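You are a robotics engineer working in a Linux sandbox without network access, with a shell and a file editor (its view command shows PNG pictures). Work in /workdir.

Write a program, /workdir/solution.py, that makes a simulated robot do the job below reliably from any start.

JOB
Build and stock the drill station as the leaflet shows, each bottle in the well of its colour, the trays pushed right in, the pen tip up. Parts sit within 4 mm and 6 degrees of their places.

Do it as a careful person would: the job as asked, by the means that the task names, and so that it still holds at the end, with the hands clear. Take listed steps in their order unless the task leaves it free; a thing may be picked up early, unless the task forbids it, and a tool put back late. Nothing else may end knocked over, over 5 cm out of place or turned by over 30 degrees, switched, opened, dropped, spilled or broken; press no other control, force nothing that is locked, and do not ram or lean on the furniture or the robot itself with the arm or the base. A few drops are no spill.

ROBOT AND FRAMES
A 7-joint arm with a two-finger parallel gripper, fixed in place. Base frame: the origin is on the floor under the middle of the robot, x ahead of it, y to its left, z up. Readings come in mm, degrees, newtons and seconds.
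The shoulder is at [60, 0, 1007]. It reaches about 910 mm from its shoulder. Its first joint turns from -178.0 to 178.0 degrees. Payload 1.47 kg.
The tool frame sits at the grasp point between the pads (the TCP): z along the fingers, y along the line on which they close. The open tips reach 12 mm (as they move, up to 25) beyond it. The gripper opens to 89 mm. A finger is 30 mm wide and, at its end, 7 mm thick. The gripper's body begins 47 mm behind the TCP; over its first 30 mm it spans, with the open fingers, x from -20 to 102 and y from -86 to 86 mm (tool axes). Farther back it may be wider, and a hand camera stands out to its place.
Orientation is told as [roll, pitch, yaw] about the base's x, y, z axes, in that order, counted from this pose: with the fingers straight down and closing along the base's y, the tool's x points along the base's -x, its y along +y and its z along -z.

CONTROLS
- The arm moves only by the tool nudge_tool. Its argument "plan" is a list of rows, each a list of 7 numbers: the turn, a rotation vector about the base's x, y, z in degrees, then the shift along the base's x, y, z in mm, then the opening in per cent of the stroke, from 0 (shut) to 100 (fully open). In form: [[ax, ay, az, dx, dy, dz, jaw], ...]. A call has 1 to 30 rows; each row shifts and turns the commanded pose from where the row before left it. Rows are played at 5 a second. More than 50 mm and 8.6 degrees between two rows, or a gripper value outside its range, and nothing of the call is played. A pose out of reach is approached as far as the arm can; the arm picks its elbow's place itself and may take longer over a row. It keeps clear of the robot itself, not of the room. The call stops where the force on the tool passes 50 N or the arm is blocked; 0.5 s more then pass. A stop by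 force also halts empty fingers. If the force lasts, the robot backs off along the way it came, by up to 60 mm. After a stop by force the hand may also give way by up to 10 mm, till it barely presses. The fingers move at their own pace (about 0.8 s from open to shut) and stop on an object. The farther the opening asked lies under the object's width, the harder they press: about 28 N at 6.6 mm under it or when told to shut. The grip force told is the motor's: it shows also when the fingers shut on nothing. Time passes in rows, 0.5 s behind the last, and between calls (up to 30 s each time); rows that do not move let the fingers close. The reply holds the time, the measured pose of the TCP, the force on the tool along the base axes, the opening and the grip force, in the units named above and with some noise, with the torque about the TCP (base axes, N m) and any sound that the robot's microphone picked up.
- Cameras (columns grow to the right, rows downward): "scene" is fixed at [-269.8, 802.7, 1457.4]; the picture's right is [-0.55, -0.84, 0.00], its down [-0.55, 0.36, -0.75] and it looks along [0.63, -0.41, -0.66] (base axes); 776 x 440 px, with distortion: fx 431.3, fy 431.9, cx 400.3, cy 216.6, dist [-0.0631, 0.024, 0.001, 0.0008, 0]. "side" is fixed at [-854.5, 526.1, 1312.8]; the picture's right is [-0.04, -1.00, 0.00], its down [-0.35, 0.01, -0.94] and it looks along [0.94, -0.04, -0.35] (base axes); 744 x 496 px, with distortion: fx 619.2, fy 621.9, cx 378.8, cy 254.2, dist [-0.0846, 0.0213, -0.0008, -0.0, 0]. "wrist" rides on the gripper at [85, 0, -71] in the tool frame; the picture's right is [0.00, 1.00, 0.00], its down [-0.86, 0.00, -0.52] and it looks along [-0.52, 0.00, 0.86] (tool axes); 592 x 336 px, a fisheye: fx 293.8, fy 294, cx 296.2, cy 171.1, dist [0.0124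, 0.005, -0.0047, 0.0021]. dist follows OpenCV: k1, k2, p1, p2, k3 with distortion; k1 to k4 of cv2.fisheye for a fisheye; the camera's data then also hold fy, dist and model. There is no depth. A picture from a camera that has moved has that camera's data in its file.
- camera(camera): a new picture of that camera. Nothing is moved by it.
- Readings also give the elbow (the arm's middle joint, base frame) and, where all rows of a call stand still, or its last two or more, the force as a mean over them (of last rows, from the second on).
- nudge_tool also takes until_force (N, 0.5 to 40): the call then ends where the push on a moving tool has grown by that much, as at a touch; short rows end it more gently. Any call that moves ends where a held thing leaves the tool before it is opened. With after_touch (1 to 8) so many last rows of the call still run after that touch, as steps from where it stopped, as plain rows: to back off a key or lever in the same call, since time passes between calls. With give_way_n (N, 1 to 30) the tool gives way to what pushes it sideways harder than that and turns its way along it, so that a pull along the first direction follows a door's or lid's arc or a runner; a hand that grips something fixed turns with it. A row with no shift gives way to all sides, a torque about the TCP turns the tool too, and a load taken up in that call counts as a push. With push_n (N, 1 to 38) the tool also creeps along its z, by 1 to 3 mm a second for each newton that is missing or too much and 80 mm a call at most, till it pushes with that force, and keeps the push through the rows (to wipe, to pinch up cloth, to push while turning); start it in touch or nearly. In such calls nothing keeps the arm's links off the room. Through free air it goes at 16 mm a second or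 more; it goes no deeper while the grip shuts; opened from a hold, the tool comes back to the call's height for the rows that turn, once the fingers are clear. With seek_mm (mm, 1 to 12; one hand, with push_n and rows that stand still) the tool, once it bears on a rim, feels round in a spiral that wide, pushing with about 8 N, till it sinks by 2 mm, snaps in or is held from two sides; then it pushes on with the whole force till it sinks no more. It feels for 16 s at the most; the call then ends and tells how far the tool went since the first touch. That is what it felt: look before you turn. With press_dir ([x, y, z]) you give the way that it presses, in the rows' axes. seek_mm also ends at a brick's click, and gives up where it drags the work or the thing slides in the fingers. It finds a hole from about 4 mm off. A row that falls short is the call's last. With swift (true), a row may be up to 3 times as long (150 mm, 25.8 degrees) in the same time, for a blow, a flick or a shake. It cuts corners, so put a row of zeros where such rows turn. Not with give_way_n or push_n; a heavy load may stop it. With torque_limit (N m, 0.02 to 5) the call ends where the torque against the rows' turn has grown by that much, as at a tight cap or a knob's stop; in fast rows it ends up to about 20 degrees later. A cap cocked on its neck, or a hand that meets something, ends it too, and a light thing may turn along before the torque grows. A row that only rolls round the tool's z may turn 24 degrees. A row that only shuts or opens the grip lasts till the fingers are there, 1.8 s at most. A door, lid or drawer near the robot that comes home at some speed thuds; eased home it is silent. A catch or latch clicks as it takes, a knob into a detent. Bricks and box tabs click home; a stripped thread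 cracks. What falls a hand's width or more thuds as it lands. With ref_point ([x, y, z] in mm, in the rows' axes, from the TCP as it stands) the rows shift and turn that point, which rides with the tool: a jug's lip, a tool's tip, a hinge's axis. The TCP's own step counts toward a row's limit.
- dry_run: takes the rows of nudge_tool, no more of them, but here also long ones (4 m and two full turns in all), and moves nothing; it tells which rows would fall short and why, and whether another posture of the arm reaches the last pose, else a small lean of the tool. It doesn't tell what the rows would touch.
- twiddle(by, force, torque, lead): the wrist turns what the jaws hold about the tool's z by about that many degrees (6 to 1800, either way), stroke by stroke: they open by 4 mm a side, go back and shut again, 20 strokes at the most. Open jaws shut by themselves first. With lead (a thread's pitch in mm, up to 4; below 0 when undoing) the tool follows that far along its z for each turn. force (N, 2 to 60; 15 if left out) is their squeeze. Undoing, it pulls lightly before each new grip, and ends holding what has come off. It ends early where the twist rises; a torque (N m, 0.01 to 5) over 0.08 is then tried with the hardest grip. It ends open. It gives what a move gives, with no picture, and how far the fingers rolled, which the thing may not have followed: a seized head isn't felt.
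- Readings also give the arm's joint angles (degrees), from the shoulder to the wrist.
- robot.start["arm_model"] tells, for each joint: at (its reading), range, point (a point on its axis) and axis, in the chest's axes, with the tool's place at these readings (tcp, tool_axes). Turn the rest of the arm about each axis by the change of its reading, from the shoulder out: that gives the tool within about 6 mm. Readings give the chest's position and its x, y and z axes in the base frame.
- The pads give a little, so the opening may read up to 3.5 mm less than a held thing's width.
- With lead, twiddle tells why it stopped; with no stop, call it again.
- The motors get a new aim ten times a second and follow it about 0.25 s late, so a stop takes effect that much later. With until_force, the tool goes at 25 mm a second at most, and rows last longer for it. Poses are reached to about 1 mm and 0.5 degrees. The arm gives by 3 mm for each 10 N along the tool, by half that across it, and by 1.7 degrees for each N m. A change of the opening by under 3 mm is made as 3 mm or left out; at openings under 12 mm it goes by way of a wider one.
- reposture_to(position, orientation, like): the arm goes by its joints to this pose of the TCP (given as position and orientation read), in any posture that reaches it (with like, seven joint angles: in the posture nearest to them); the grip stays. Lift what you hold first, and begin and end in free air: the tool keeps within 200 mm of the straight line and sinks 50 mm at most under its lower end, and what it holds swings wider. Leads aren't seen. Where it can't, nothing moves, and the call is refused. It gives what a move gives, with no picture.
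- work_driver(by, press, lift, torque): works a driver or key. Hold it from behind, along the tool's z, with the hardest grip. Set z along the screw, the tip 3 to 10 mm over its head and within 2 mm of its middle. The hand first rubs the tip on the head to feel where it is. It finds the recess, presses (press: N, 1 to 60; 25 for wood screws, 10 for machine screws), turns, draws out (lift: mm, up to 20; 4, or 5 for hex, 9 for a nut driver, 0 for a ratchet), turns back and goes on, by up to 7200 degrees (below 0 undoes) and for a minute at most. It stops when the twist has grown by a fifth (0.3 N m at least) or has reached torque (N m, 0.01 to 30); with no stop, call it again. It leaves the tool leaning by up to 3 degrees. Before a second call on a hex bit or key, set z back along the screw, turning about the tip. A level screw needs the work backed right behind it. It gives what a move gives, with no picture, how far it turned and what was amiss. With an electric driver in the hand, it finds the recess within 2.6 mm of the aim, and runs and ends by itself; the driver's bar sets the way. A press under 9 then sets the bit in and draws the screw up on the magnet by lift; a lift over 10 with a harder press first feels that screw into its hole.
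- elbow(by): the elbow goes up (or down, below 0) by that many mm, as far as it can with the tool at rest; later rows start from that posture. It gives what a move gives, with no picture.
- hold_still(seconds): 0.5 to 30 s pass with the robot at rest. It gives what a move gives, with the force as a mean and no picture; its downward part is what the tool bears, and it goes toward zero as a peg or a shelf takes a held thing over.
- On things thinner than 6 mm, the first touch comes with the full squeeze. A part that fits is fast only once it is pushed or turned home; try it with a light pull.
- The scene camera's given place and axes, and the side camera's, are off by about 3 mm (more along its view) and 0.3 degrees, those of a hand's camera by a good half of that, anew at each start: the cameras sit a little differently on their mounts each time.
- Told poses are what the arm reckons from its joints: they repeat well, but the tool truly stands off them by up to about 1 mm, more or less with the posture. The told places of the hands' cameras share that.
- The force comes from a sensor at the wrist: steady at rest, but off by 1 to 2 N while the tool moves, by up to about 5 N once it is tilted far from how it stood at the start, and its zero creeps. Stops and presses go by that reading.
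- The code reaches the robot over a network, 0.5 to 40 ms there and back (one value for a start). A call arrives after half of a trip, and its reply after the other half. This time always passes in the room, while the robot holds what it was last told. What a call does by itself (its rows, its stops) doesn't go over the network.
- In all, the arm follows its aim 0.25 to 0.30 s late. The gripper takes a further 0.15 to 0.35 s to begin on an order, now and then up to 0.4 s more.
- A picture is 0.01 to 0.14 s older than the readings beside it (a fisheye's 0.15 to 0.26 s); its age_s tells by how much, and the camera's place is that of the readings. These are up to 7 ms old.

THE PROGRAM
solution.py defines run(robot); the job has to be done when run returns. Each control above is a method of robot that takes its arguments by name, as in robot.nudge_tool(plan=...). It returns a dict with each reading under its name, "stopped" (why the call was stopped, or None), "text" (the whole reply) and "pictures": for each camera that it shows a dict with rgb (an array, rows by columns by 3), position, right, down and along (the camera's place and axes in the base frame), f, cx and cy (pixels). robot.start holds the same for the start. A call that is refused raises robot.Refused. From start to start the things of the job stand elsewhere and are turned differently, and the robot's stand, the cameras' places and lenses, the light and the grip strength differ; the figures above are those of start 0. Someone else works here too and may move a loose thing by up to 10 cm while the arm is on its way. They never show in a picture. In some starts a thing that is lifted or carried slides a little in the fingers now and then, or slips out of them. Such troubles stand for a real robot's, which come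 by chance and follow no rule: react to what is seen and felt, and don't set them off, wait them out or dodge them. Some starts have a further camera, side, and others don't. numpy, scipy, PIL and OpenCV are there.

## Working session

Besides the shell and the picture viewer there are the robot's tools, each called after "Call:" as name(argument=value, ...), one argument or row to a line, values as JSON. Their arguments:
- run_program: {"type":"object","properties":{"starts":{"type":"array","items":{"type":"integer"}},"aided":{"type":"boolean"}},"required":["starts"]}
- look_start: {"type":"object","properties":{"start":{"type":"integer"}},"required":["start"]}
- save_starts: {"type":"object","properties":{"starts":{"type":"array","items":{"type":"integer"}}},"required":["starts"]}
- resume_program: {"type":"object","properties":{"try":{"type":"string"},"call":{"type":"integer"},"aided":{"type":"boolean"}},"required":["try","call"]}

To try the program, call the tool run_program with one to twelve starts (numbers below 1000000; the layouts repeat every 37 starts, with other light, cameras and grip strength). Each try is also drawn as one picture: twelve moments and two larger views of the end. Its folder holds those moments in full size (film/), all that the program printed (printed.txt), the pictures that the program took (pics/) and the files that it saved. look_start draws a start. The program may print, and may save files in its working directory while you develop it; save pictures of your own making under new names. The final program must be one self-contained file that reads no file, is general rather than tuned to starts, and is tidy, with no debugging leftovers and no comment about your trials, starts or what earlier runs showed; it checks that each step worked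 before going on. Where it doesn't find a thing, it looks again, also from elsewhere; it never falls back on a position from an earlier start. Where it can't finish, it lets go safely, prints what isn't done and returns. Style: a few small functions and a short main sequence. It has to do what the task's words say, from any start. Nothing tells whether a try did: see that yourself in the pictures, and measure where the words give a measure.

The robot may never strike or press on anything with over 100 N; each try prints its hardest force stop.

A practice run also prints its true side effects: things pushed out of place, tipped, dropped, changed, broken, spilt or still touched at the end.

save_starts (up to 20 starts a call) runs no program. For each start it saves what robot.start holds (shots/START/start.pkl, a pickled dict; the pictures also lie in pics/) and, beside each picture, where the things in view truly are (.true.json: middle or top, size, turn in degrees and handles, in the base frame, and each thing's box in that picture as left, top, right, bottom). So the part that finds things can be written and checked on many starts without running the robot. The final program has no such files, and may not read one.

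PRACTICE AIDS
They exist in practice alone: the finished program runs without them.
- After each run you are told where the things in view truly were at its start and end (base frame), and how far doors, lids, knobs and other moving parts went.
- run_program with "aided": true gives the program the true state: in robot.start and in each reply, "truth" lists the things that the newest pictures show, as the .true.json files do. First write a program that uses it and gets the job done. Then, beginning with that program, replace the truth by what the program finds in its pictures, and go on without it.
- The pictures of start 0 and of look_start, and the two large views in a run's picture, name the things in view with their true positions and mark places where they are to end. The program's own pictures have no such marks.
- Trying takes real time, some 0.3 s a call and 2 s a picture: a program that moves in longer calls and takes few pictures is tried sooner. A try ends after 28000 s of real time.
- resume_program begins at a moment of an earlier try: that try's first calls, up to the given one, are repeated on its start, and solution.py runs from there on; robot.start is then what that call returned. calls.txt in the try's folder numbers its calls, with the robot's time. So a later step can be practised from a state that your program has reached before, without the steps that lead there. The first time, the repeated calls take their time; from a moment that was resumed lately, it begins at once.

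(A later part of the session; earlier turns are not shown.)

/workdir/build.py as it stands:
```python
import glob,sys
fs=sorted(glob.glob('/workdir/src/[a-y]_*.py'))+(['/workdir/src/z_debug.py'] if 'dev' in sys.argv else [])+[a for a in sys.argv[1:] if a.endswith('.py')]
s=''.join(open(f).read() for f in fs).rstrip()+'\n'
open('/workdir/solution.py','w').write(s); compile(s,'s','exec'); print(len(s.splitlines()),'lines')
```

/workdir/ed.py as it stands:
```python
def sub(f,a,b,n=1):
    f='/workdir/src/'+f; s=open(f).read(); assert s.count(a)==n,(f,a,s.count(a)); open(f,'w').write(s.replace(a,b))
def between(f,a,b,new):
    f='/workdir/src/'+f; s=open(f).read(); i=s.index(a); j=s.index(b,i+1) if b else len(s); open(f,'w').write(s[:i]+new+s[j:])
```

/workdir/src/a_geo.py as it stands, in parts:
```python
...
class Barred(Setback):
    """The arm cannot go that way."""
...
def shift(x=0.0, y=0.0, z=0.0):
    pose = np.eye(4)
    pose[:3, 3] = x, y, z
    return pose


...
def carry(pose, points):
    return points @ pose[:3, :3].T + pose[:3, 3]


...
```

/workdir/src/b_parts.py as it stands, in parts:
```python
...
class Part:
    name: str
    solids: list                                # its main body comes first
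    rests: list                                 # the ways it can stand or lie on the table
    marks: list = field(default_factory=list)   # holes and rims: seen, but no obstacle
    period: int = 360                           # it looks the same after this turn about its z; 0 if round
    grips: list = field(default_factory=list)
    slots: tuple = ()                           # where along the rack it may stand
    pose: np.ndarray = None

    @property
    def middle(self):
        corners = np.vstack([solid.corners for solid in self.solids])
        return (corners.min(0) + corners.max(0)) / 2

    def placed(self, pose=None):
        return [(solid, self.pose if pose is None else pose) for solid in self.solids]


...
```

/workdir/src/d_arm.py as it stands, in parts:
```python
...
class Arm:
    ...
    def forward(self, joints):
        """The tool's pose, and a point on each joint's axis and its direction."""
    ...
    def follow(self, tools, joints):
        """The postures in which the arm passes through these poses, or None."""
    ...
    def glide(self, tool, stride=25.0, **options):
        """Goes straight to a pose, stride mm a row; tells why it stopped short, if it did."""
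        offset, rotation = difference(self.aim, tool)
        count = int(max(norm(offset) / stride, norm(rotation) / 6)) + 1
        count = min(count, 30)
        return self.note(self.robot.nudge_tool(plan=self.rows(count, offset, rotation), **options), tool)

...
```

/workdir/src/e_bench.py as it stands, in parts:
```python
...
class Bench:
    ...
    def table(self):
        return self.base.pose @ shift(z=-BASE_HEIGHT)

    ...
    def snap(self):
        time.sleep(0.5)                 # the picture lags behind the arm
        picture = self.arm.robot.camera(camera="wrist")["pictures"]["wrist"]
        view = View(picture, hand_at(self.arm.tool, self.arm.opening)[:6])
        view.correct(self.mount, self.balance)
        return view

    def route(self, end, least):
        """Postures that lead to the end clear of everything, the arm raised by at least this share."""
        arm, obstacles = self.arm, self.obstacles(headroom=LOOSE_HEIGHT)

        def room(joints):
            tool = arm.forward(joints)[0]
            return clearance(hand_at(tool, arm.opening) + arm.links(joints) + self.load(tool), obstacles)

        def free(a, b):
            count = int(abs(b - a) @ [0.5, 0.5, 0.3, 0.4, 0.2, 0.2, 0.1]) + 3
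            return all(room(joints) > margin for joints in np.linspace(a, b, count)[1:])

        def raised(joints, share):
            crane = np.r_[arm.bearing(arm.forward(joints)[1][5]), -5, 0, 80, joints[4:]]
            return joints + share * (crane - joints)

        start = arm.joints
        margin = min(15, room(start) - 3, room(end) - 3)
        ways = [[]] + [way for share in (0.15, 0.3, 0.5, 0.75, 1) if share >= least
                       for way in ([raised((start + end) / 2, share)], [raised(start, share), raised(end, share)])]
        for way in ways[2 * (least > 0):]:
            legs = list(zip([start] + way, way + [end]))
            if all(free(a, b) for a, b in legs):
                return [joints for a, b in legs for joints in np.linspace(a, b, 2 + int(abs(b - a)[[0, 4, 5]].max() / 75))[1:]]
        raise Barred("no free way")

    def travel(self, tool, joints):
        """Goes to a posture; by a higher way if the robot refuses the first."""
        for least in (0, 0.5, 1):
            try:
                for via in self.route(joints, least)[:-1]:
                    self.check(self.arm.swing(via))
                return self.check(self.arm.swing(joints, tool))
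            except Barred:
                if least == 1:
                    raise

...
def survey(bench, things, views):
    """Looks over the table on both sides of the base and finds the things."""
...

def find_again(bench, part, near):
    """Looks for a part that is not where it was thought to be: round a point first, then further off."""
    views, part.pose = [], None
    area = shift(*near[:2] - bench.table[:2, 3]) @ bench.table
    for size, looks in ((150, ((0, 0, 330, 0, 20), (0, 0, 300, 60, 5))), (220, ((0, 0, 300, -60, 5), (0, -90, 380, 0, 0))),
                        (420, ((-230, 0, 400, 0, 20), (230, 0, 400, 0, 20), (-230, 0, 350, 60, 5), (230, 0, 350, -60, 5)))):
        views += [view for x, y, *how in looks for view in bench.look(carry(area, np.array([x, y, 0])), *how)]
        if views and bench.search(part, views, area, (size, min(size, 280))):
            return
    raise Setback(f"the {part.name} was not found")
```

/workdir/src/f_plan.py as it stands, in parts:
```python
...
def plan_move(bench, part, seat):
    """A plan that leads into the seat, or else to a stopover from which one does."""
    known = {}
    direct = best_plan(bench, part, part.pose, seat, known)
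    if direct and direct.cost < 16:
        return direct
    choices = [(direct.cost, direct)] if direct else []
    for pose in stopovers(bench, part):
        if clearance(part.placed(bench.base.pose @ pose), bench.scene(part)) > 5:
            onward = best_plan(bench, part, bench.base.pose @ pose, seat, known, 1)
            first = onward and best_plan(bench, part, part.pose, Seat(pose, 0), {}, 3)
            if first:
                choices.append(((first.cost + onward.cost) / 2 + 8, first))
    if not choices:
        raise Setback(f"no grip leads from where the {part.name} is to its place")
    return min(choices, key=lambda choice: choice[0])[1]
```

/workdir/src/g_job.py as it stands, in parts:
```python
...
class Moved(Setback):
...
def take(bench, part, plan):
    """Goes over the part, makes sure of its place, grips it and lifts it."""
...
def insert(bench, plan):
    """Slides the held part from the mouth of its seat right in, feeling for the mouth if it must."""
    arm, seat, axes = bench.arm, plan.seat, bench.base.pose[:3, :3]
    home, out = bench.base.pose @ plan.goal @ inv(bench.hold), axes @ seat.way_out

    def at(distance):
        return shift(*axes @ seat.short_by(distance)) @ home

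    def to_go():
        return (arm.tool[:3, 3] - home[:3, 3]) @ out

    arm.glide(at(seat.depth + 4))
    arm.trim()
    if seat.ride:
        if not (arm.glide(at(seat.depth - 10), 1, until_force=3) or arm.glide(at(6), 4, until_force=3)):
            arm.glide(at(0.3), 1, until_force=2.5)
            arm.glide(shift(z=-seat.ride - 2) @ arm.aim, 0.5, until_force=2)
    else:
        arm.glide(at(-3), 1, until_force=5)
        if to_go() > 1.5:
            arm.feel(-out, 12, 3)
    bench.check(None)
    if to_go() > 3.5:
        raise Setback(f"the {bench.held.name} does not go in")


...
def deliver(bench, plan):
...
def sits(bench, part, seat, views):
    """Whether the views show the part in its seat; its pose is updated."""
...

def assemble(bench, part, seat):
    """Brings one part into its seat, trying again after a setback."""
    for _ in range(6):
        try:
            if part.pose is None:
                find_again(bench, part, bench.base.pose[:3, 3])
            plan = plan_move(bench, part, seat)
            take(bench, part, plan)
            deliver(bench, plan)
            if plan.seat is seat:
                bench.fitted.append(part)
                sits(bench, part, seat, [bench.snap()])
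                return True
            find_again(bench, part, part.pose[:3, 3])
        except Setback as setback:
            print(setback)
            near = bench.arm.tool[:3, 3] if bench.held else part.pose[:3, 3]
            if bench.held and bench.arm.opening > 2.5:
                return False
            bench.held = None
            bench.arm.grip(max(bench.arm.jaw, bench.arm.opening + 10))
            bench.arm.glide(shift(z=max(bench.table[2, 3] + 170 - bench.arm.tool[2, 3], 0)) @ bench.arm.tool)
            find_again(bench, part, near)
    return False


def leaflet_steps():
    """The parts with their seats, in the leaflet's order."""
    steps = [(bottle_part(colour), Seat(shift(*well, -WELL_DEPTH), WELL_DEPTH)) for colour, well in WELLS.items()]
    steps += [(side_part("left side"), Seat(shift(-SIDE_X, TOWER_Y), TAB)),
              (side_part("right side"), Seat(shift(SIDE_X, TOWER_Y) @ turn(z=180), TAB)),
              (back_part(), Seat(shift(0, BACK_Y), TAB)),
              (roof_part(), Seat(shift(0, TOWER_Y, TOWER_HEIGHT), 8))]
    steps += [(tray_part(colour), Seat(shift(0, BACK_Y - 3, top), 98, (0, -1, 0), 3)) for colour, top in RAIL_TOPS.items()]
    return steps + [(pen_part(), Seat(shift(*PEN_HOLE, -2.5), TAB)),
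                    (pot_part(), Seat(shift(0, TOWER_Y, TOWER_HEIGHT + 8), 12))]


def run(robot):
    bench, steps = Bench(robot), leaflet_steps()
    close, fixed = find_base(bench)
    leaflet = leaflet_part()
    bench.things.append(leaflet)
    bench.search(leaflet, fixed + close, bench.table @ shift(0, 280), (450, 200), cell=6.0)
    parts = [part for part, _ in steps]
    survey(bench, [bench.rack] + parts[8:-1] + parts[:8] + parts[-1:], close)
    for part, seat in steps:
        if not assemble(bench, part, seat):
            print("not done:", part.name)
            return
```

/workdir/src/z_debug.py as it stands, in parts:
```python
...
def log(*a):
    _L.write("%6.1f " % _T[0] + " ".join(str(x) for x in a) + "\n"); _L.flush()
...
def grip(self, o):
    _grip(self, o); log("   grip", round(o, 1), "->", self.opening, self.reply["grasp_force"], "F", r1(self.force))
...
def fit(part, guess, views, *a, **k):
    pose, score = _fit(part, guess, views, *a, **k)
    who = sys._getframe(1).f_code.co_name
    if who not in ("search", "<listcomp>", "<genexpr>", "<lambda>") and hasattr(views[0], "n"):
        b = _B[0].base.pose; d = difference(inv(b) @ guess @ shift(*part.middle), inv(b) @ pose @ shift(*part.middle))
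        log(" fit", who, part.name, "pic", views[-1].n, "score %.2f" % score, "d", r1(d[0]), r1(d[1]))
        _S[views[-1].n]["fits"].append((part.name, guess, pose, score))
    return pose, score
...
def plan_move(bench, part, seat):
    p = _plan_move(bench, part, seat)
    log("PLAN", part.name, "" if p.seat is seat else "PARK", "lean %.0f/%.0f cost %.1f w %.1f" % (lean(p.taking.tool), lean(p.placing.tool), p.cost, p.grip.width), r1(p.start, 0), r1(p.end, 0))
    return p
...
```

```bash
cd /workdir && python - <<'EOF'
from ed import *
between('e_bench.py','''        start = arm.joints
        margin =''','''    def travel(''','''        def lifted(joints):
            return arm.follow([shift(z=90) @ arm.forward(joints)[0]], joints) or []

        start = arm.joints
        margin = min(15, room(start) - 3, room(end) - 3)
        for head, tail in (([start], [end]), ([start] + lifted(start), lifted(end) + [end])):
            a, b = head[-1], tail[0]
            ways = [[]] * (least == 0) + [way for share in (0.15, 0.3, 0.5, 0.75, 1) if share >= least
                                          for way in ([raised((a + b) / 2, share)], [raised(a, share), raised(b, share)])]
            for way in ways:
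                legs = list(zip(head + way + tail, head[1:] + way + tail))
                if all(free(*leg) for leg in legs):
                    return [joints for a, b in legs
                            for joints in np.linspace(a, b, 2 + int(abs(b - a)[[0, 4, 5]].max() / 75))[1:]]
        raise Barred("no free way")

''')
sub('f_plan.py','direct.cost < 16','direct.cost < 22')
sub('f_plan.py','(first.cost + onward.cost) / 2 + 8','(first.cost + onward.cost) / 2 + 10')
EOF
(timeout 570 python t8.py $(seq 0 2 36) > /tmp/a.txt &  timeout 570 python t8.py $(seq 1 2 35) > /tmp/b.txt; wait); cat /tmp/a.txt /tmp/b.txt | sort -n | sed -E 's/ v[0-9]+//g' | cut -c1-330
```

```text
0 34s yellow 30/30 c7 | blue[PARK] 15/0 c10 | blue 35/55 c14 | right 10/10 c7 | back 20/20 c13 | blueT 25/25 c11 | pinkT 15/15 c9 | yellowT 15/15 c10 | tealT 15/15 c10 | pen 15/15 c6
1 37s blue[PARK] 0/0 c4 | blue 35/55 c18 | purple 0/0 c3 | blueT 15/15 c16FfH | pinkT 15/15 c15H | yellowT 15/15 c15H | tealT 15/15 c15
2 15s blueT 15/15 c16fH | pinkT 15/15 c16FfH | yellowT 15/15 c15FfH | tealT 15/15 c19Ff
3 53s orange[PARK] 0/0 c1 | orange 35/55 c13 | yellow 45/45 c11 | blue[PARK] 15/0 c7 | blue 35/55 c14F | right 10/10 c7 | back 10/10 c11 | blueT 25/25 c10 | pinkT 15/15 c9 | yellowT 25/25 c15 | tealT 15/15 c9
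4 55s red[PARK] 0/0 c6 | red 45/45 c14 | blue[PARK] 0/0 c5 | blue 35/55 c15 | right 10/10 c5 | back 10/10 c7 | blueT 15/15 c14H | pinkT 15/15 c13 | yellowT[PARK] 0/0 c9H | yellowT 15/15 c11 | tealT 15/15 c11
5 36s red[PARK] 0/0 c8 | red 45/45 c14 | yellow 15/15 c8 | blueT 15/15 c11H | pinkT 15/15 c10 | yellowT[PARK] 30/30 c15H | yellowT 15/15 c11 | tealT 15/15 c12
6 33s orange[PARK] 0/0 c4 | orange 45/45 c14 | blueT 15/15 c15H | pinkT 15/15 c15FfH | yellowT 15/15 c14H | tealT 15/15 c16
7 32s orange 35/55 c15 | yellow 15/15 c8 | blue[PARK] 0/0 c3 | blue 35/55 c16 | blueT 15/15 c12H | pinkT 15/15 c10 | yellowT 15/15 c10 | tealT 15/15 c13H
8 11s yellow 15/15 c7 | blueT 15/15 c13H | pinkT 15/15 c11 | yellowT 15/15 c11 | tealT 15/15 c12
9 13s yellow 0/0 c6 | blueT 15/15 c15FfH | pinkT 25/25 c16FfH | yellowT 15/15 c16fH | tealT 15/15 c14H
10 30s yellow 15/15 c6 | teal[PARK] 0/0 c3 | teal 45/45 c14 | blue 0/0 c4 | blueT 15/15 c11H | pinkT 15/15 c10 | yellowT 15/15 c10 | tealT 15/15 c12
11 35s orange[PARK] 0/0 c1 | orange 35/55 c13 | yellow 30/30 c7 | right 10/10 c7 | back 20/20 c12 | blueT 25/25 c10 | pinkT[PARK] 0/0 c2H | pinkT 15/15 c9 | yellowT 15/15 c9 | tealT 15/15 c10 | pen 15/15 c6
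12 68s red[PARK] 0/0 c1 | red 45/45 c13 | orange[PARK] 0/0 c6 | orange 45/45 c14 | yellow 15/15 c7 | blue[PARK] 15/0 c6 | blue 35/55 c15 | right 10/10 c5 | back 10/10 c7 | blueT 25/25 c11 | pinkT 15/15 c10 | yellowT 15/15 c10 | tealT 15/15 c13
13 14s yellow 30/30 c8 | blueT 15/15 c12H | pinkT 15/15 c10 | yellowT 15/15 c10 | tealT 15/15 c13
14 18s yellow 30/30 c8 | blue 15/15 c8 | right 10/10 c9 | back 30/30 c15 | blueT 25/25 c10 | pinkT 15/15 c9 | yellowT[PARK] 30/30 c11H | yellowT 15/15 c9 | tealT 15/15 c11 | pen 30/30 c7
15 37s yellow[PARK] 30/0 c14 | yellow 35/55 c13 | blueT 25/25 c11 | pinkT 15/15 c10 | yellowT 15/15 c10 | tealT 15/15 c11
16 38s red 35/55 c16 | orange 35/55 c17 | yellow[PARK] 0/0 c8 | yellow 45/45 c14 | blueT 15/15 c17fH | pinkT 15/15 c16FfH | yellowT 15/15 c16f | tealT 15/15 c16fH
17 20s blueT[PARK] 0/0 c3H | blueT 15/15 c13H | pinkT 15/15 c11 | yellowT 15/15 c11 | tealT 15/15 c13
18 13s blueT 15/15 c14H | pinkT 15/15 c11 | yellowT 15/15 c11 | tealT 15/15 c14
19 14s blueT 15/15 c15FfH | pinkT 15/15 c13 | yellowT 15/15 c11 | tealT 15/15 c15
20 33s blue[PARK] 0/0 c3 | blue 45/45 c16F | purple 0/0 c3 | blueT 25/25 c12 | pinkT 15/15 c11 | yellowT 15/15 c11 | tealT 15/15 c13
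21 31s yellow[PARK] 15/0 c11 | yellow 45/45 c13 | blueT 15/15 c14H | pinkT 15/15 c12 | yellowT 15/15 c11 | tealT 15/15 c14 | pen 0/0 c5
22 32s red 0/0 c5 | yellow 30/30 c9 | blue[PARK] 0/0 c4 | blue 35/55 c14 | right 10/10 c7 | back 10/10 c10 | blueT 25/25 c10 | pinkT 15/15 c15 | yellowT 15/15 c9 | tealT 15/15 c9
23 20s yellow 30/30 c10 | right 10/10 c7 | back 10/10 c10 | blueT[PARK] 15/15 c6H | blueT 25/25 c11 | pinkT 15/15 c9 | yellowT 15/15 c9 | tealT 15/15 c10
24 51s red[PARK] 0/0 c3 | red 45/45 c14 | orange 35/55 c19 | teal[PARK] 0/0 c2 | teal 45/45 c15 | blue 0/0 c4 | blueT 25/25 c13H | pinkT 15/15 c11 | yellowT 15/15 c11 | tealT 15/15 c14H
25 37s blue[PARK] 15/0 c10 | blue 35/55 c15 | right 10/10 c5 | back 20/20 c6 | blueT 25/25 c12 | pinkT 15/15 c10 | yellowT 15/15 c10 | tealT 15/15 c11
26 40s blue[PARK] 0/0 c5 | blue 45/45 c19 | blueT[PARK] 0/0 c5H | blueT 15/15 c19fH | pinkT 15/15 c16FfH | yellowT 15/15 c16FfH | tealT 15/15 c18FfH
27 31s red[PARK] 0/0 c5 | red 45/45 c14 | blueT 15/15 c12H | pinkT 15/15 c11 | yellowT 15/15 c11 | tealT 15/15 c13
28 37s red 35/55 c20 | orange[PARK] 0/0 c3 | orange 45/45 c13 | blueT 15/15 c15FfH | pinkT 15/15 c13 | yellowT[PARK] 0/0 c2H | yellowT 15/15 c12H | tealT 15/15 c15H | pen 0/0 c5
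29 14s orange 35/55 c14 | yellow 30/30 c8 | blueT 15/15 c11H | pinkT 15/15 c10 | yellowT 15/15 c10 | tealT 15/15 c12
30 15s yellow 30/30 c7 | blue 15/15 c7 | right 10/10 c8 | back 30/30 c12 | blueT 25/25 c11 | pinkT 15/15 c9 | yellowT 15/15 c9 | tealT 15/15 c11 | pen 30/30 c8
31 29s red[PARK] 0/0 c1 | red 45/45 c13 | yellow 0/0 c6 | blue 0/0 c8 | right 10/10 c5 | back 10/10 c7 | blueT 25/25 c12 | pinkT 15/15 c10 | yellowT 15/15 c10 | tealT 15/15 c14
32 19s blue 0/0 c7 | right 10/10 c9 | back 30/30 c14 | blueT 25/25 c11 | pinkT 15/15 c10 | yellowT[PARK] 15/15 c5H | yellowT 15/15 c9 | tealT 15/15 c10 | pen 30/30 c7
33 13s yellow 0/0 c5 | blueT 25/25 c15fH | pinkT 15/15 c13 | yellowT 15/15 c11 | tealT 15/15 c15H
34 14s teal 35/55 c20f | blue 0/0 c5 | blueT 15/15 c16FfH | pinkT 15/15 c16Ff | yellowT 15/15 c15FfH | tealT 15/15 c18Ff
35 32s yellow[PARK] 30/0 c12 | yellow 35/55 c14 | green 0/0 c1 | blueT 25/25 c11 | pinkT 15/15 c10 | yellowT 15/15 c9 | tealT 15/15 c11
```

```bash
cd /workdir && python - <<'EOF'
from ed import *
sub('b_parts.py','''    pose: np.ndarray = None

''','''    pose: np.ndarray = None                     # None while it is not known
    last_seen: np.ndarray = None                # the point near which it was lost

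    def lose(self, near=None):
        self.pose, self.last_seen = None, carry(self.pose, self.middle) if near is None else near

''')
sub('e_bench.py','''def find_again(bench, part, near):
    """Looks for a part that is not where it was thought to be: round a point first, then further off."""
    views, part.pose = [], None
''','''def find_again(bench, part):
    """Looks for a part whose place is not known: where it was lost first, then further off."""
    views, near = [], bench.table[:3, 3] if part.last_seen is None else part.last_seen
''')
between('g_job.py','def assemble(','def leaflet_steps','''def back_off(bench):
    """Draws the hand straight up out of the work."""
    arm = bench.arm
    arm.glide(shift(z=max(bench.table[2, 3] + 190 - arm.tool[2, 3], 0)) @ arm.tool, 10)


def recover(bench, part):
    """After a setback, leaves the hand empty and in free air."""
    arm = bench.arm
    if bench.held and arm.opening > 2.5:
        raise RuntimeError("held")
    if bench.held:
        part.lose(arm.tool[:3, 3])
    elif part.pose is not None:
        part.lose()
    bench.held = None
    arm.grip(max(arm.jaw, arm.opening + 10))
    back_off(bench)


def assemble(bench, part, seat):
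    """Brings one part into its seat, trying again after a setback."""
    for _ in range(6):
        try:
            if part.pose is None:
                find_again(bench, part)
            plan = plan_move(bench, part, seat)
            take(bench, part, plan)
            deliver(bench, plan)
            if plan.seat is seat:
                bench.fitted.append(part)
                sits(bench, part, seat, [bench.snap()])
                return True
            part.lose()
        except Setback as setback:
            print(setback)
            recover(bench, part)
    return False


''')
sub('g_job.py','''    parts = [part for part, _ in steps]
    survey(bench, [bench.rack] + parts[8:-1] + parts[:8] + parts[-1:], close)
''','''    survey(bench, sorted([bench.rack] + [part for part, _ in steps], key=lambda part: -part.solids[0].radius), close)
''')
sub('g_job.py','arm.glide(at(0.3), 1, until_force=2.5)','arm.glide(at(0), 1, until_force=2.5)')
sub('z_debug.py','("search", "<listcomp>", "<genexpr>", "<lambda>")','("search", "settle", "<listcomp>", "<genexpr>", "<lambda>")')
EOF
python build.py dev
```

```text
1275 lines
```

Call:
run_program(
  starts=[0,26,5,14],
  aided=true,
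)

```text
start 0: the program ran to its end; ended at 354 s after 187 calls; force stops 0; side effects: station bottle blue is still touched; picture: runs/015_start0/film.png
truly, at the start (base frame, mm): station base middle [447.0, 462.0, 751.0], turned -40.0 degrees; railed tower side middle [642.0, 334.0, 806.0], turned -45.0 degrees; railed tower side middle [684.0, 291.0, 806.0], turned -45.0 degrees; tower back middle [732.0, 244.0, 801.0], turned -45.0 degrees; tower roof middle [503.0, 152.0, 756.0], turned -132.0 degrees; blue tower tray middle [301.0, 622.0, 752.0], turned -51.0 degrees; pink tower tray middle [125.0, 593.0, 752.0], turned -51.0 degrees; yellow tower tray middle [308.0, 731.0, 752.0], turned -50.0 degrees; teal tower tray middle [180.0, 524.0, 752.0], turned -51.0 degrees; red drill bottle middle [92.0, 666.0, 771.0], turned 132.0 degrees; orange drill bottle middle [652.0, 91.0, 771.0], turned -45.0 degrees; yellow drill bottle middle [213.0, 766.0, 771.0], turned -51.0 degrees; green drill bottle middle [608.0, 134.0, 771.0], turned -45.0 degrees; teal drill bottle middle [49.0, 635.0, 771.0], turned -51.0 degrees; blue drill bottle middle [783.0, 134.0, 754.0], turned 52.0 degrees; purple drill bottle middle [654.0, 180.0, 771.0], turned -45.0 degrees
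truly, at the end (base frame, mm): station base middle [446.0, 461.0, 751.0], turned -39.0 degrees; railed tower side middle [642.0, 334.0, 806.0], turned -45.0 degrees; railed tower side middle [684.0, 291.0, 806.0], turned -45.0 degrees; tower back middle [732.0, 244.0, 801.0], turned -45.0 degrees; tower roof middle [503.0, 152.0, 756.0], turned -132.0 degrees; blue tower tray middle [301.0, 622.0, 752.0], turned -51.0 degrees; pink tower tray middle [125.0, 593.0, 752.0], turned -51.0 degrees; yellow tower tray middle [308.0, 731.0, 752.0], turned -50.0 degrees; teal tower tray middle [180.0, 524.0, 752.0], turned -51.0 degrees; red drill bottle middle [354.0, 539.0, 771.0], turned 25.0 degrees; orange drill bottle middle [388.0, 510.0, 771.0], turned -87.0 degrees; yellow drill bottle middle [507.0, 415.0, 771.0], turned -82.0 degrees; green drill bottle middle [542.0, 387.0, 771.0], turned -91.0 degrees; teal drill bottle middle [325.0, 503.0, 771.0], turned -81.0 degrees; blue drill bottle middle [398.0, 336.0, 839.0], turned -9.0 degrees; purple drill bottle middle [654.0, 180.0, 771.0], turned -45.0 degrees
a move was refused: it found no way there; nothing moved
ove was refused: {refusal}") from None
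<run_path>.Barred: a move was refused: it found no way there; nothing moved

During handling of the above exception, another exception occurred:

Traceback (most recent call last):
  File "solution.py", line 1268, in run
    _run(robot)
    ~~~~^^^^^^^
  File "solution.py", line 1186, in run
    if not assemble(bench, part, seat):
           ~~~~~~~~^^^^^^^^^^^^^^^^^^^
  File "solution.py", line 1162, in assemble
    recover(bench, part)
    ~~~~~~~^^^^^^^^^^^^^
  File "solution.py", line 1136, in recover
    raise RuntimeError("held")
RuntimeError: held

start 26: the program ran to its end; ended at 423 s after 226 calls; force stops 0; side effects: station bottle purple is still touched; picture: runs/015_start26/film.png
truly, at the start (base frame, mm): station base middle [455.0, 2.0, 751.0], turned -88.0 degrees; railed tower side middle [540.0, -218.0, 806.0], turned -90.0 degrees; railed tower side middle [540.0, -278.0, 806.0], turned -90.0 degrees; tower back middle [540.0, -345.0, 801.0], turned -90.0 degrees; tower roof middle [405.0, -243.0, 756.0], turned -90.0 degrees; blue tower tray middle [529.0, 220.0, 752.0], turned 87.0 degrees; pink tower tray middle [358.0, 306.0, 752.0], turned -85.0 degrees; yellow tower tray middle [513.0, 320.0, 752.0], turned -85.0 degrees; teal tower tray middle [366.0, 218.0, 752.0], turned -85.0 degrees; red drill bottle middle [388.0, 415.0, 771.0], turned 83.0 degrees; orange drill bottle middle [370.0, -364.0, 771.0], turned -79.0 degrees; yellow drill bottle middle [546.0, 423.0, 771.0], turned 153.0 degrees; green drill bottle middle [320.0, -307.0, 771.0], turned 11.0 degrees; teal drill bottle middle [318.0, 383.0, 771.0], turned -85.0 degrees; blue drill bottle middle [478.0, -457.0, 754.0], turned 3.0 degrees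; purple drill bottle middle [473.0, -341.0, 771.0], turned -61.0 degrees
truly, at the end (base frame, mm): station base middle [452.0, -3.0, 751.0], turned -87.0 degrees; railed tower side middle [540.0, -218.0, 806.0], turned -90.0 degrees; railed tower side middle [540.0, -278.0, 806.0], turned -90.0 degrees; tower back middle [540.0, -345.0, 801.0], turned -90.0 degrees; tower roof middle [405.0, -243.0, 756.0], turned -90.0 degrees; blue tower tray middle [529.0, 220.0, 752.0], turned 87.0 degrees; pink tower tray middle [358.0, 306.0, 752.0], turned -85.0 degrees; yellow tower tray middle [513.0, 320.0, 752.0], turned -85.0 degrees; teal tower tray middle [366.0, 218.0, 752.0], turned -85.0 degrees; red drill bottle middle [448.0, 118.0, 771.0], turned 55.0 degrees; orange drill bottle middle [451.0, 73.0, 771.0], turned -6.0 degrees; yellow drill bottle middle [459.0, -79.0, 771.0], turned 109.0 degrees; green drill bottle middle [461.0, -123.0, 771.0], turned 85.0 degrees; teal drill bottle middle [404.0, 116.0, 771.0], turned -115.0 degrees; blue drill bottle middle [405.0, 70.0, 771.0], turned -167.0 degrees; purple drill bottle middle [419.0, -75.0, 787.0], turned -49.0 degrees
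the purple bottle does not go in
rt
    raise Setback(f"the {bench.held.name} does not go in")
<run_path>.Setback: the purple bottle does not go in

During handling of the above exception, another exception occurred:

Traceback (most recent call last):
  File "solution.py", line 1268, in run
    _run(robot)
    ~~~~^^^^^^^
  File "solution.py", line 1186, in run
    if not assemble(bench, part, seat):
           ~~~~~~~~^^^^^^^^^^^^^^^^^^^
  File "solution.py", line 1162, in assemble
    recover(bench, part)
    ~~~~~~~^^^^^^^^^^^^^
  File "solution.py", line 1136, in recover
    raise RuntimeError("held")
RuntimeError: held

start 5: the program ran to its end; ended at 586 s after 286 calls; force stops 0; side effects: none; picture: runs/015_start5/film.png
truly, at the start (base frame, mm): station base middle [308.0, 447.0, 751.0], turned -46.0 degrees; railed tower side middle [505.0, 342.0, 806.0], turned -45.0 degrees; railed tower side middle [548.0, 300.0, 806.0], turned -45.0 degrees; tower back middle [595.0, 252.0, 801.0], turned -45.0 degrees; tower roof middle [357.0, 170.0, 756.0], turned -75.0 degrees; blue tower tray middle [185.0, 619.0, 752.0], turned -45.0 degrees; pink tower tray middle [13.0, 571.0, 752.0], turned -45.0 degrees; yellow tower tray middle [147.0, 745.0, 752.0], turned -133.0 degrees; teal tower tray middle [61.0, 465.0, 752.0], turned -86.0 degrees; red drill bottle middle [-98.0, 677.0, 754.0], turned -134.0 degrees; orange drill bottle middle [496.0, 36.0, 771.0], turned 65.0 degrees; yellow drill bottle middle [47.0, 756.0, 771.0], turned -62.0 degrees; green drill bottle middle [487.0, 154.0, 771.0], turned 22.0 degrees; teal drill bottle middle [-62.0, 582.0, 771.0], turned 36.0 degrees; blue drill bottle middle [565.0, 165.0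, 771.0], turned 166.0 degrees; purple drill bottle middle [518.0, 189.0, 771.0], turned -45.0 degrees
truly, at the end (base frame, mm): station base middle [307.0, 445.0, 751.0], turned -46.0 degrees; railed tower side middle [505.0, 342.0, 806.0], turned -45.0 degrees; railed tower side middle [548.0, 300.0, 806.0], turned -45.0 degrees; tower back middle [595.0, 252.0, 801.0], turned -45.0 degrees; tower roof middle [357.0, 170.0, 756.0], turned -75.0 degrees; blue tower tray middle [185.0, 619.0, 752.0], turned -45.0 degrees; pink tower tray middle [13.0, 571.0, 752.0], turned -45.0 degrees; yellow tower tray middle [147.0, 745.0, 752.0], turned -133.0 degrees; teal tower tray middle [61.0, 465.0, 752.0], turned -86.0 degrees; red drill bottle middle [224.0, 533.0, 771.0], turned -123.0 degrees; orange drill bottle middle [256.0, 501.0, 771.0], turned 50.0 degrees; yellow drill bottle middle [363.0, 392.0, 771.0], turned 149.0 degrees; green drill bottle middle [394.0, 360.0, 771.0], turned -66.0 degrees; teal drill bottle middle [192.0, 502.0, 771.0], turned -11.0 degrees; blue drill bottle middle [223.0, 469.0, 771.0], turned -120.0 degrees; purple drill bottle middle [330.0, 361.0, 771.0], turned -16.0 degrees
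the pink bottle is not where it was
the pink bottle is not where it was
the pink bottle is not where it was
the pink bottle is not where it was
the pink bottle is not where it was
the pink bottle is not where it was
not done: pink bottle

start 14: the program ran to its end; ended at 836 s after 489 calls; force stops 0; side effects: station tray teal is still touched; picture: runs/015_start14/film.png
truly, at the start (base frame, mm): station base middle [493.0, 426.0, 751.0], turned -44.0 degrees; railed tower side middle [677.0, 307.0, 806.0], turned -43.0 degrees; railed tower side middle [721.0, 266.0, 806.0], turned -43.0 degrees; tower back middle [770.0, 220.0, 801.0], turned -43.0 degrees; tower roof middle [571.0, 168.0, 756.0], turned -71.0 degrees; blue tower tray middle [375.0, 612.0, 752.0], turned -42.0 degrees; pink tower tray middle [206.0, 556.0, 752.0], turned -42.0 degrees; yellow tower tray middle [299.0, 691.0, 752.0], turned 141.0 degrees; teal tower tray middle [276.0, 421.0, 750.0], turned -37.0 degrees; red drill bottle middle [165.0, 619.0, 771.0], turned 53.0 degrees; orange drill bottle middle [710.0, 84.0, 771.0], turned 22.0 degrees; yellow drill bottle middle [256.0, 771.0, 771.0], turned 43.0 degrees; green drill bottle middle [625.0, 84.0, 771.0], turned -156.0 degrees; teal drill bottle middle [108.0, 606.0, 771.0], turned -45.0 degrees; blue drill bottle middle [766.0, 130.0, 771.0], turned 46.0 degrees; purple drill bottle middle [729.0, 165.0, 771.0], turned 66.0 degrees
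truly, at the end (base frame, mm): station base middle [493.0, 426.0, 751.0], turned -44.0 degrees; railed tower side middle [466.0, 441.0, 806.0], turned -44.0 degrees; railed tower side middle [509.0, 399.0, 806.0], turned 136.0 degrees; tower back middle [524.0, 458.0, 801.0], turned -44.0 degrees; tower roof middle [488.0, 421.0, 866.0], turned -44.0 degrees; blue tower tray middle [479.0, 413.0, 779.0], turned -44.0 degrees; pink tower tray middle [479.0, 413.0, 800.0], turned -44.0 degrees; yellow tower tray middle [479.0, 413.0, 822.0], turned -44.0 degrees; teal tower tray middle [427.0, 331.0, 833.0], turned 166.0 degrees; red drill bottle middle [408.0, 512.0, 771.0], turned 25.0 degrees; orange drill bottle middle [439.0, 480.0, 771.0], turned 74.0 degrees; yellow drill bottle middle [549.0, 374.0, 771.0], turned -3.0 degrees; green drill bottle middle [581.0, 343.0, 771.0], turned -97.0 degrees; teal drill bottle middle [376.0, 480.0, 771.0], turned -72.0 degrees; blue drill bottle middle [409.0, 448.0, 771.0], turned 150.0 degrees; purple drill bottle middle [517.0, 342.0, 771.0], turned 82.0 degrees
the red bottle is not where it was
the pink tray slipped out of the fingers
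a move was stopped: stopped in row 16: the force on the tool changed by as much as was asked; the commanded pose now lies on the row's line, as far along as the tool got
 tool changed by as much as was asked; the commanded pose now lies on the row's line, as far along as the tool got

During handling of the above exception, another exception occurred:

Traceback (most recent call last):
  File "solution.py", line 1268, in run
    _run(robot)
    ~~~~^^^^^^^
  File "solution.py", line 1186, in run
    if not assemble(bench, part, seat):
           ~~~~~~~~^^^^^^^^^^^^^^^^^^^
  File "solution.py", line 1162, in assemble
    recover(bench, part)
    ~~~~~~~^^^^^^^^^^^^^
  File "solution.py", line 1136, in recover
    raise RuntimeError("held")
RuntimeError: held
```

```bash
cd /workdir; for s in 0 26; do echo == $s; tail -42 runs/015_start$s/log.txt | grep -v "END\|File\|^  \+[a-z_~^]" | cut -c1-200; done
```

```text
== 0
<run_path>.Barred: a move was refused: it found no way there; nothing moved

During handling of the above exception, another exception occurred:

Traceback (most recent call last):
RuntimeError: held

 354.1 BASE [446.6, 460.7, 761.7]
== 26
<run_path>.Setback: the purple bottle does not go in

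During handling of the above exception, another exception occurred:

Traceback (most recent call last):
RuntimeError: held

 422.8 BASE [454.6, 1.3, 761.5]
```

```bash
cd /workdir && cat > lg.sh <<'EOF'
#!/bin/bash
# lg.sh run from to
awk -v a=$2 -v b=$3 '$1+0>=a && $1+0<=b && $1 ~ /^[0-9.]+$/ && $2!="END"' runs/$1/log.txt | sed -E 's/, /,/g; s/\.0([],])/\1/g; s/ +/ /g' | cut -c1-${4:-170}
EOF
chmod +x lg.sh; ./lg.sh 015_start0 300 360; echo; ./lg.sh 015_start26 335 430
```

```text
 302.4 glide [467.7,-54.9,40.3] err [0,-0.2,-0.3] [0.2,0,-0.2] F [-0.1,0,-0.2] w 60.0 J9,-50 5 
 302.4 fit take blue bottle pic 35 score 0.45 d [-0.4,-0,0.1] [0,0,-0.1]
 303.8 glide [467.7,-54.9,40.6] err [0.4,-0.2,0] [0.2,0,-0] F [-0.1,0.1,-0.2] w 60.0 J9,-50 
 306.0 glide [467.4,-54.3,8.7] err [0.2,0.5,-0] [0.2,0,-0] F [0.1,-0.4,-0.3] w 60.0 J9,-51 5 
 307.7 grip 0 -> 51.3 27.9 F [-0.5,-0.4,2.1]
 309.7 glide [467.3,-54.9,28.5] err [0,-0.1,-0.2] [0.1,-0,-0] F [0,-0.4,-0.5] w 51.3 J9,-51 
 310.9 glide [467.1,-55.1,91.9] err [-0.1,-0.4,-0.8] [0.1,-0,-0] F [0.4,-0.4,-0.5] w 51.3 J8,-49 
 312.0 swing [471.9,-53.7,177.1] err [] [] F [0.3,-0.1,-1.2] w 51.3 J[4,43,5,66,8,55,-49] dJ 1 
 314.9 swing [28.1,-84.7,162.7] err [] [] F [-0.1,-0.4,-0.6] w 51.3 J[46,6,1,120,-0,46,56] dJ 1 
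 315.8 swing [23.8,-137.4,96.1] err [-0.7,0,-0.4] [0.1,0.1,0.1] F [0.2,-0.2,-0.8] w 51.3 J[46,8,1,127,-0,45,56] dJ 1 
 315.8 fit regauge blue bottle pic 36 score 0.40 d [-0.3,-0.1,1.3] [0,-0.1,-0.3]
 315.8 fit track_base base pic 36 score 0.97 d [-0.3,-0.1,0] [0,-0,0]
 317.2 glide [24.7,-136.7,96.6] err [-0.2,0.5,0.1] [0.1,-0,-0.2] F [0.1,-0.1,-0.7] w 51.3 J0,55 
 321.0 glide [24.9,-137.5,19.8] err [-0,-0.2,-0.5] [0.1,-0,-0.2] F [0,-0.6,-0.5] w 51.3 J0,55 6 
 323.8 glide [24.9,-137,12.1] err [0,0.2,11.8] [0.1,-0,-0.2] F [-0.1,-0.4,0.4] w 51.3 J0,56 3 STOP 11
 325.2 grip 60.7 -> 60.8 0.0 F [-0.1,-0.2,-0.2]
 326.6 glide [24.6,-137.3,37] err [-0.3,-0.3,-0.1] [0.1,-0.1,-0] F [0,0,-0.7] w 60.8 J0,55 
 327.8 glide [25.1,-137.8,96.1] err [0.1,-0.8,-0] [0.1,-0.1,-0] F [0.3,-0.5,0] w 60.8 J0,55 
 329.8 swing [22.9,-169.7,211.8] err [0.1,0.2,0.2] [-0,-0,0] F [-0.2,-0.4,-0.4] w 60.8 J[47,-20,-0,143,-0,37,-4] dJ 0 
 332.2 swing [-1.7,-135.2,183.2] err [-0.2,0.1,0.5] [-0.2,-0,-0.1] F [-0.1,-0.2,-0.3] w 60.8 J[51,-3,-1,125,-1,53,-61] dJ 1 
 332.2 search blue bottle 2 ([27.5,-105.6,-8.8],'yaw -59 tilt 90.0 score 0.50')
 332.2 PLAN blue bottle lean 45/45 cost 14.9 w 28.6 [2,20,12,136,-98,-38,36] [27,29,9,109,-114,-38,-115]
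 336.8 grip 44.6 -> 44.8 0.0 F [-0.2,-0.2,-0.3]
 338.6 swing [141.1,-54.4,144.7] err [] [] F [0.2,-0.4,-0.2] w 44.8 J[27,9,5,130,-48,8,-13] dJ 1 
 340.4 swing [55.3,-151.6,92.6] err [0.1,-0.3,-0.1] [0,-0.1,-0.1] F [-0.2,-0.5,-0.2] w 44.8 J[3,20,12,136,-97,-38,36] dJ 1 
 340.4 fit take blue bottle pic 39 score 0.52 d [0.5,-0.8,-0.1] [0,0,-0.1]
 341.7 glide [55.2,-152.2,92.3] err [-0.4,-0.1,-0.4] [-0,0,0.2] F [-0.2,-0.3,0.1] w 44.8 J-97,36 
 345.1 glide [55.8,-152,40.3] err [0.1,0.1,-0.3] [-0,0,0.2] F [-0.5,-0.6,-0.1] w 44.8 J-84,17 5 
 345.1 fit take blue bottle pic 40 score 0.58 d [0.1,0.1,-0.1] [0,0,-0.1]
 346.5 glide [55.8,-152.1,40.6] err [0.1,-0,0] [0,-0.1,0.2] F [-0.5,-0.6,0] w 44.8 J-84,17 
 348.9 glide [55.6,-152.6,8.2] err [-0.2,-0.5,-0.3] [-0,0,0.2] F [-0.2,-0.5,-0.1] w 44.8 J-76,6 5 
 350.9 grip 0 -> 28.5 28.0 F [-0.4,-0.4,-0.1]
 352.9 glide [56.2,-152.2,29] err [0.4,-0.1,0.5] [0,-0.1,0.2] F [0,-0.6,-0.3] w 28.5 J-81,13 
 354.1 glide [56.1,-152.4,92.9] err [0.3,-0.3,0.4] [-0.1,-0.1,0.2] F [0,-0.5,-0.1] w 28.5 J-97,36 
 354.1 SETBACK a move was refused: it found no way there; nothing moved
 354.1 SETBACK a move was refused: it found no way there; nothing moved
 354.1 SETBACK a move was refused: it found no way there; nothing moved
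 354.1 Traceback (most recent call last):
 354.1 BASE [446.6,460.7,761.7]

 335.3 glide [29.2,-105.3,92.2] err [-0.1,0,-0.1] [-0.2,0.2,-0.1] F [0.2,0,-0.4] w 28.5 J21,148 
 336.7 swing [-28.3,-22.7,120.6] err [] [] F [0.4,-0.4,-0.2] w 28.5 J[44,26,-50,109,21,93,149] dJ 1 
 339.8 swing [-24.3,92.9,301.1] err [] [] F [0.5,-0.3,-0.1] w 28.5 J[12,-24,-12,143,72,23,70] dJ 1 
 341.0 swing [-64,-55.9,120.8] err [-0.4,-0.6,-0.7] [-0.1,-0.2,0] F [0.1,0.1,-0.3] w 28.5 J[18,-32,-17,170,72,23,69] dJ 1 
 341.0 fit regauge blue bottle pic 41 score 0.40 d [-0,0.2,-0.2] [0.3,0,0.2]
 341.0 fit track_base base pic 41 score 0.91 d [0.4,0.1,0.1] [0,-0,0]
 342.3 glide [-63.5,-55.6,121] err [0.3,-0.4,-0.4] [0.2,-0.1,0.2] F [0.2,-0.1,-0.3] w 28.5 J71,69 
 345.2 glide [-63.8,-55,61.2] err [0,0.2,-0.5] [0.1,-0.1,0.3] F [0.1,-0.2,0] w 28.5 J98,39 6 
 345.2 fit regauge blue bottle pic 42 score 0.40 d [-0.3,0.2,-0.2] [0.2,-0.1,0.2]
 345.2 fit track_base base pic 42 score 0.85 d [-0.4,-0.8,0.1] [0,-0,-0.1]
 346.5 glide [-63.1,-55.4,58] err [0.4,-0.1,0.1] [0.4,-0.3,0] F [0,-0.5,-0.3] w 28.5 J100,38 
 351.0 glide [-64.1,-54.9,39.5] err [-0.6,0.5,4.6] [-0,0,0.1] F [0.7,0.1,0.4] w 28.5 J106,32 5 STOP 20
 368.1 feel [-58.6,-56.9,39.7] F [1,2.9,-0.3] w 28.5 None | joints allow a turn about the tool's z of: [140,-210] / the tool went since the first touch: [-2.2,-5.3,0.6]
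 369.3 grip 38.6 -> 38.4 0.1 F [0.4,-0.2,0]
 370.6 glide [-58,-56.9,64.8] err [0.6,-0,0.1] [0,-0.1,-1] F [0.2,-0.3,-0.1] w 38.4 J97,42 
 371.7 glide [-57.4,-57.8,124] err [1.3,-0.9,0.3] [0,-0.1,-1.1] F [0.3,-0.2,-0.1] w 38.4 J70,72 
 371.7 fit sits blue bottle pic 43 score 0.48 d [2.9,-1.4,-1.8] [0.3,0.4,-0]
 371.7 PLAN purple bottle lean 0/0 cost 2.4 w 28.6 [-40,17,-0,108,0,55,-44] [-12,-15,-0,146,0,49,-29]
 374.1 grip 44.6 -> 44.5 0.0 F [0.1,-0.3,-0.1]
 375.4 swing [-34.8,24.1,209.9] err [] [] F [0.2,-0.2,-0.1] w 44.5 J[12,-29,-13,157,71,25,73] dJ 1 
 378.5 swing [364,30.5,191.2] err [] [] F [0.2,-0.1,-0.1] w 44.5 J[-38,14,-2,104,1,55,-44] dJ 2 
 379.3 swing [343.4,7.5,129.1] err [0.1,0,1] [0.2,-0.1,-0.1] F [-0.3,-0.5,0] w 44.5 J[-38,17,-2,108,1,54,-44] dJ 2 
 379.3 fit take purple bottle pic 44 score 0.75 d [0.3,-0.7,-0] [0,0,0.1]
 380.5 glide [343.3,6.1,127.6] err [-0.3,-0.6,-0.5] [0.1,0,-0.1] F [-0.1,-0.3,0.1] w 44.5 J0,-44 
 384.6 glide [343.8,7,76.3] err [0.2,0.2,0.2] [0.1,0.1,-0.1] F [0.2,0,0.3] w 44.5 J1,-44 5 
 384.6 fit take purple bottle pic 45 score 0.64 d [-0.1,0.3,-0.1] [-0,-0,-0.1]
 385.8 glide [343.7,7.2,76.7] err [0.1,0.2,0.6] [0.2,0,-0] F [0.2,0,0.4] w 44.5 J1,-44 
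 388.1 glide [343.8,7.6,43.6] err [0.3,0.6,-0.4] [0.1,0.1,-0] F [0.3,-0.2,0.4] w 44.5 J1,-44 5 
 389.5 grip 0 -> 28.8 27.7 F [0.2,-0.1,0.5]
 391.4 glide [344.2,7.2,64.5] err [0.6,0.1,0.5] [0.1,0,-0] F [0,-0.1,-0.1] w 28.8 J1,-44 
 392.5 glide [343.1,7,128.3] err [-0.5,-0,0.3] [0.1,0.1,-0] F [-0.1,-0.2,-0.3] w 28.8 J1,-44 
 393.4 swing [363.5,30.4,191.6] err [] [] F [-0.1,-0.2,0.1] w 28.8 J[-37,14,-3,104,1,54,-44] dJ 1 
 395.5 swing [92.1,18.6,189.9] err [] [] F [0.1,-0.1,0] w 28.8 J[-12,-13,0,136,-0,49,-29] dJ 0 
 396.5 swing [76.6,-42.5,128.8] err [0.6,0.5,0.1] [-0,-0,-0.1] F [0.3,-0.2,0.1] w 28.8 J[-12,-14,-0,146,-0,49,-29] dJ 0 
 396.5 fit regauge purple bottle pic 46 score 0.50 d [0.6,-0.3,-0.3] [0.4,0.1,-0]
 396.5 fit track_base base pic 46 score 0.24 d [-0.2,-0.4,-0] [0,-0,0.5]
 397.8 glide [75.5,-41.8,128.3] err [0.3,0.2,-0.4] [-0.1,-0,-0.1] F [0.1,0,0] w 28.8 J0,-28 
 400.8 glide [75.9,-41.7,68.9] err [0.7,0.3,0] [0,0,-0.1] F [0.3,0,0] w 28.8 J0,-28 6 
 400.8 fit regauge purple bottle pic 47 score 0.54 d [0.1,-0.5,-0.1] [0.2,0.1,0]
 400.8 fit track_base base pic 47 score 0.22 d [-0.2,-1,-0] [-0,-0,0.7]
 402.1 glide [75.8,-41.9,64.8] err [0.8,-0.5,-0.1] [0.2,0.1,-0.1] F [0.3,-0.3,-0.4] w 28.8 J0,-28 
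 405.7 glide [75.1,-40.9,60.4] err [0.1,0.4,18.5] [-0.2,-0,-0.1] F [0.3,0,0.4] w 28.8 J0,-28 5 STOP 8
 422.8 feel [75.4,-36.9,59.8] F [-0.7,2.3,8.1] w 28.8 None | joints allow a turn about the tool's z of: [200,-140] / the tool went since the first touch: [3,-0.3,-0.4]
 422.8 SETBACK the purple bottle does not go in
 422.8 Traceback (most recent call last):
 422.8 BASE [454.6,1.3,761.5]
```

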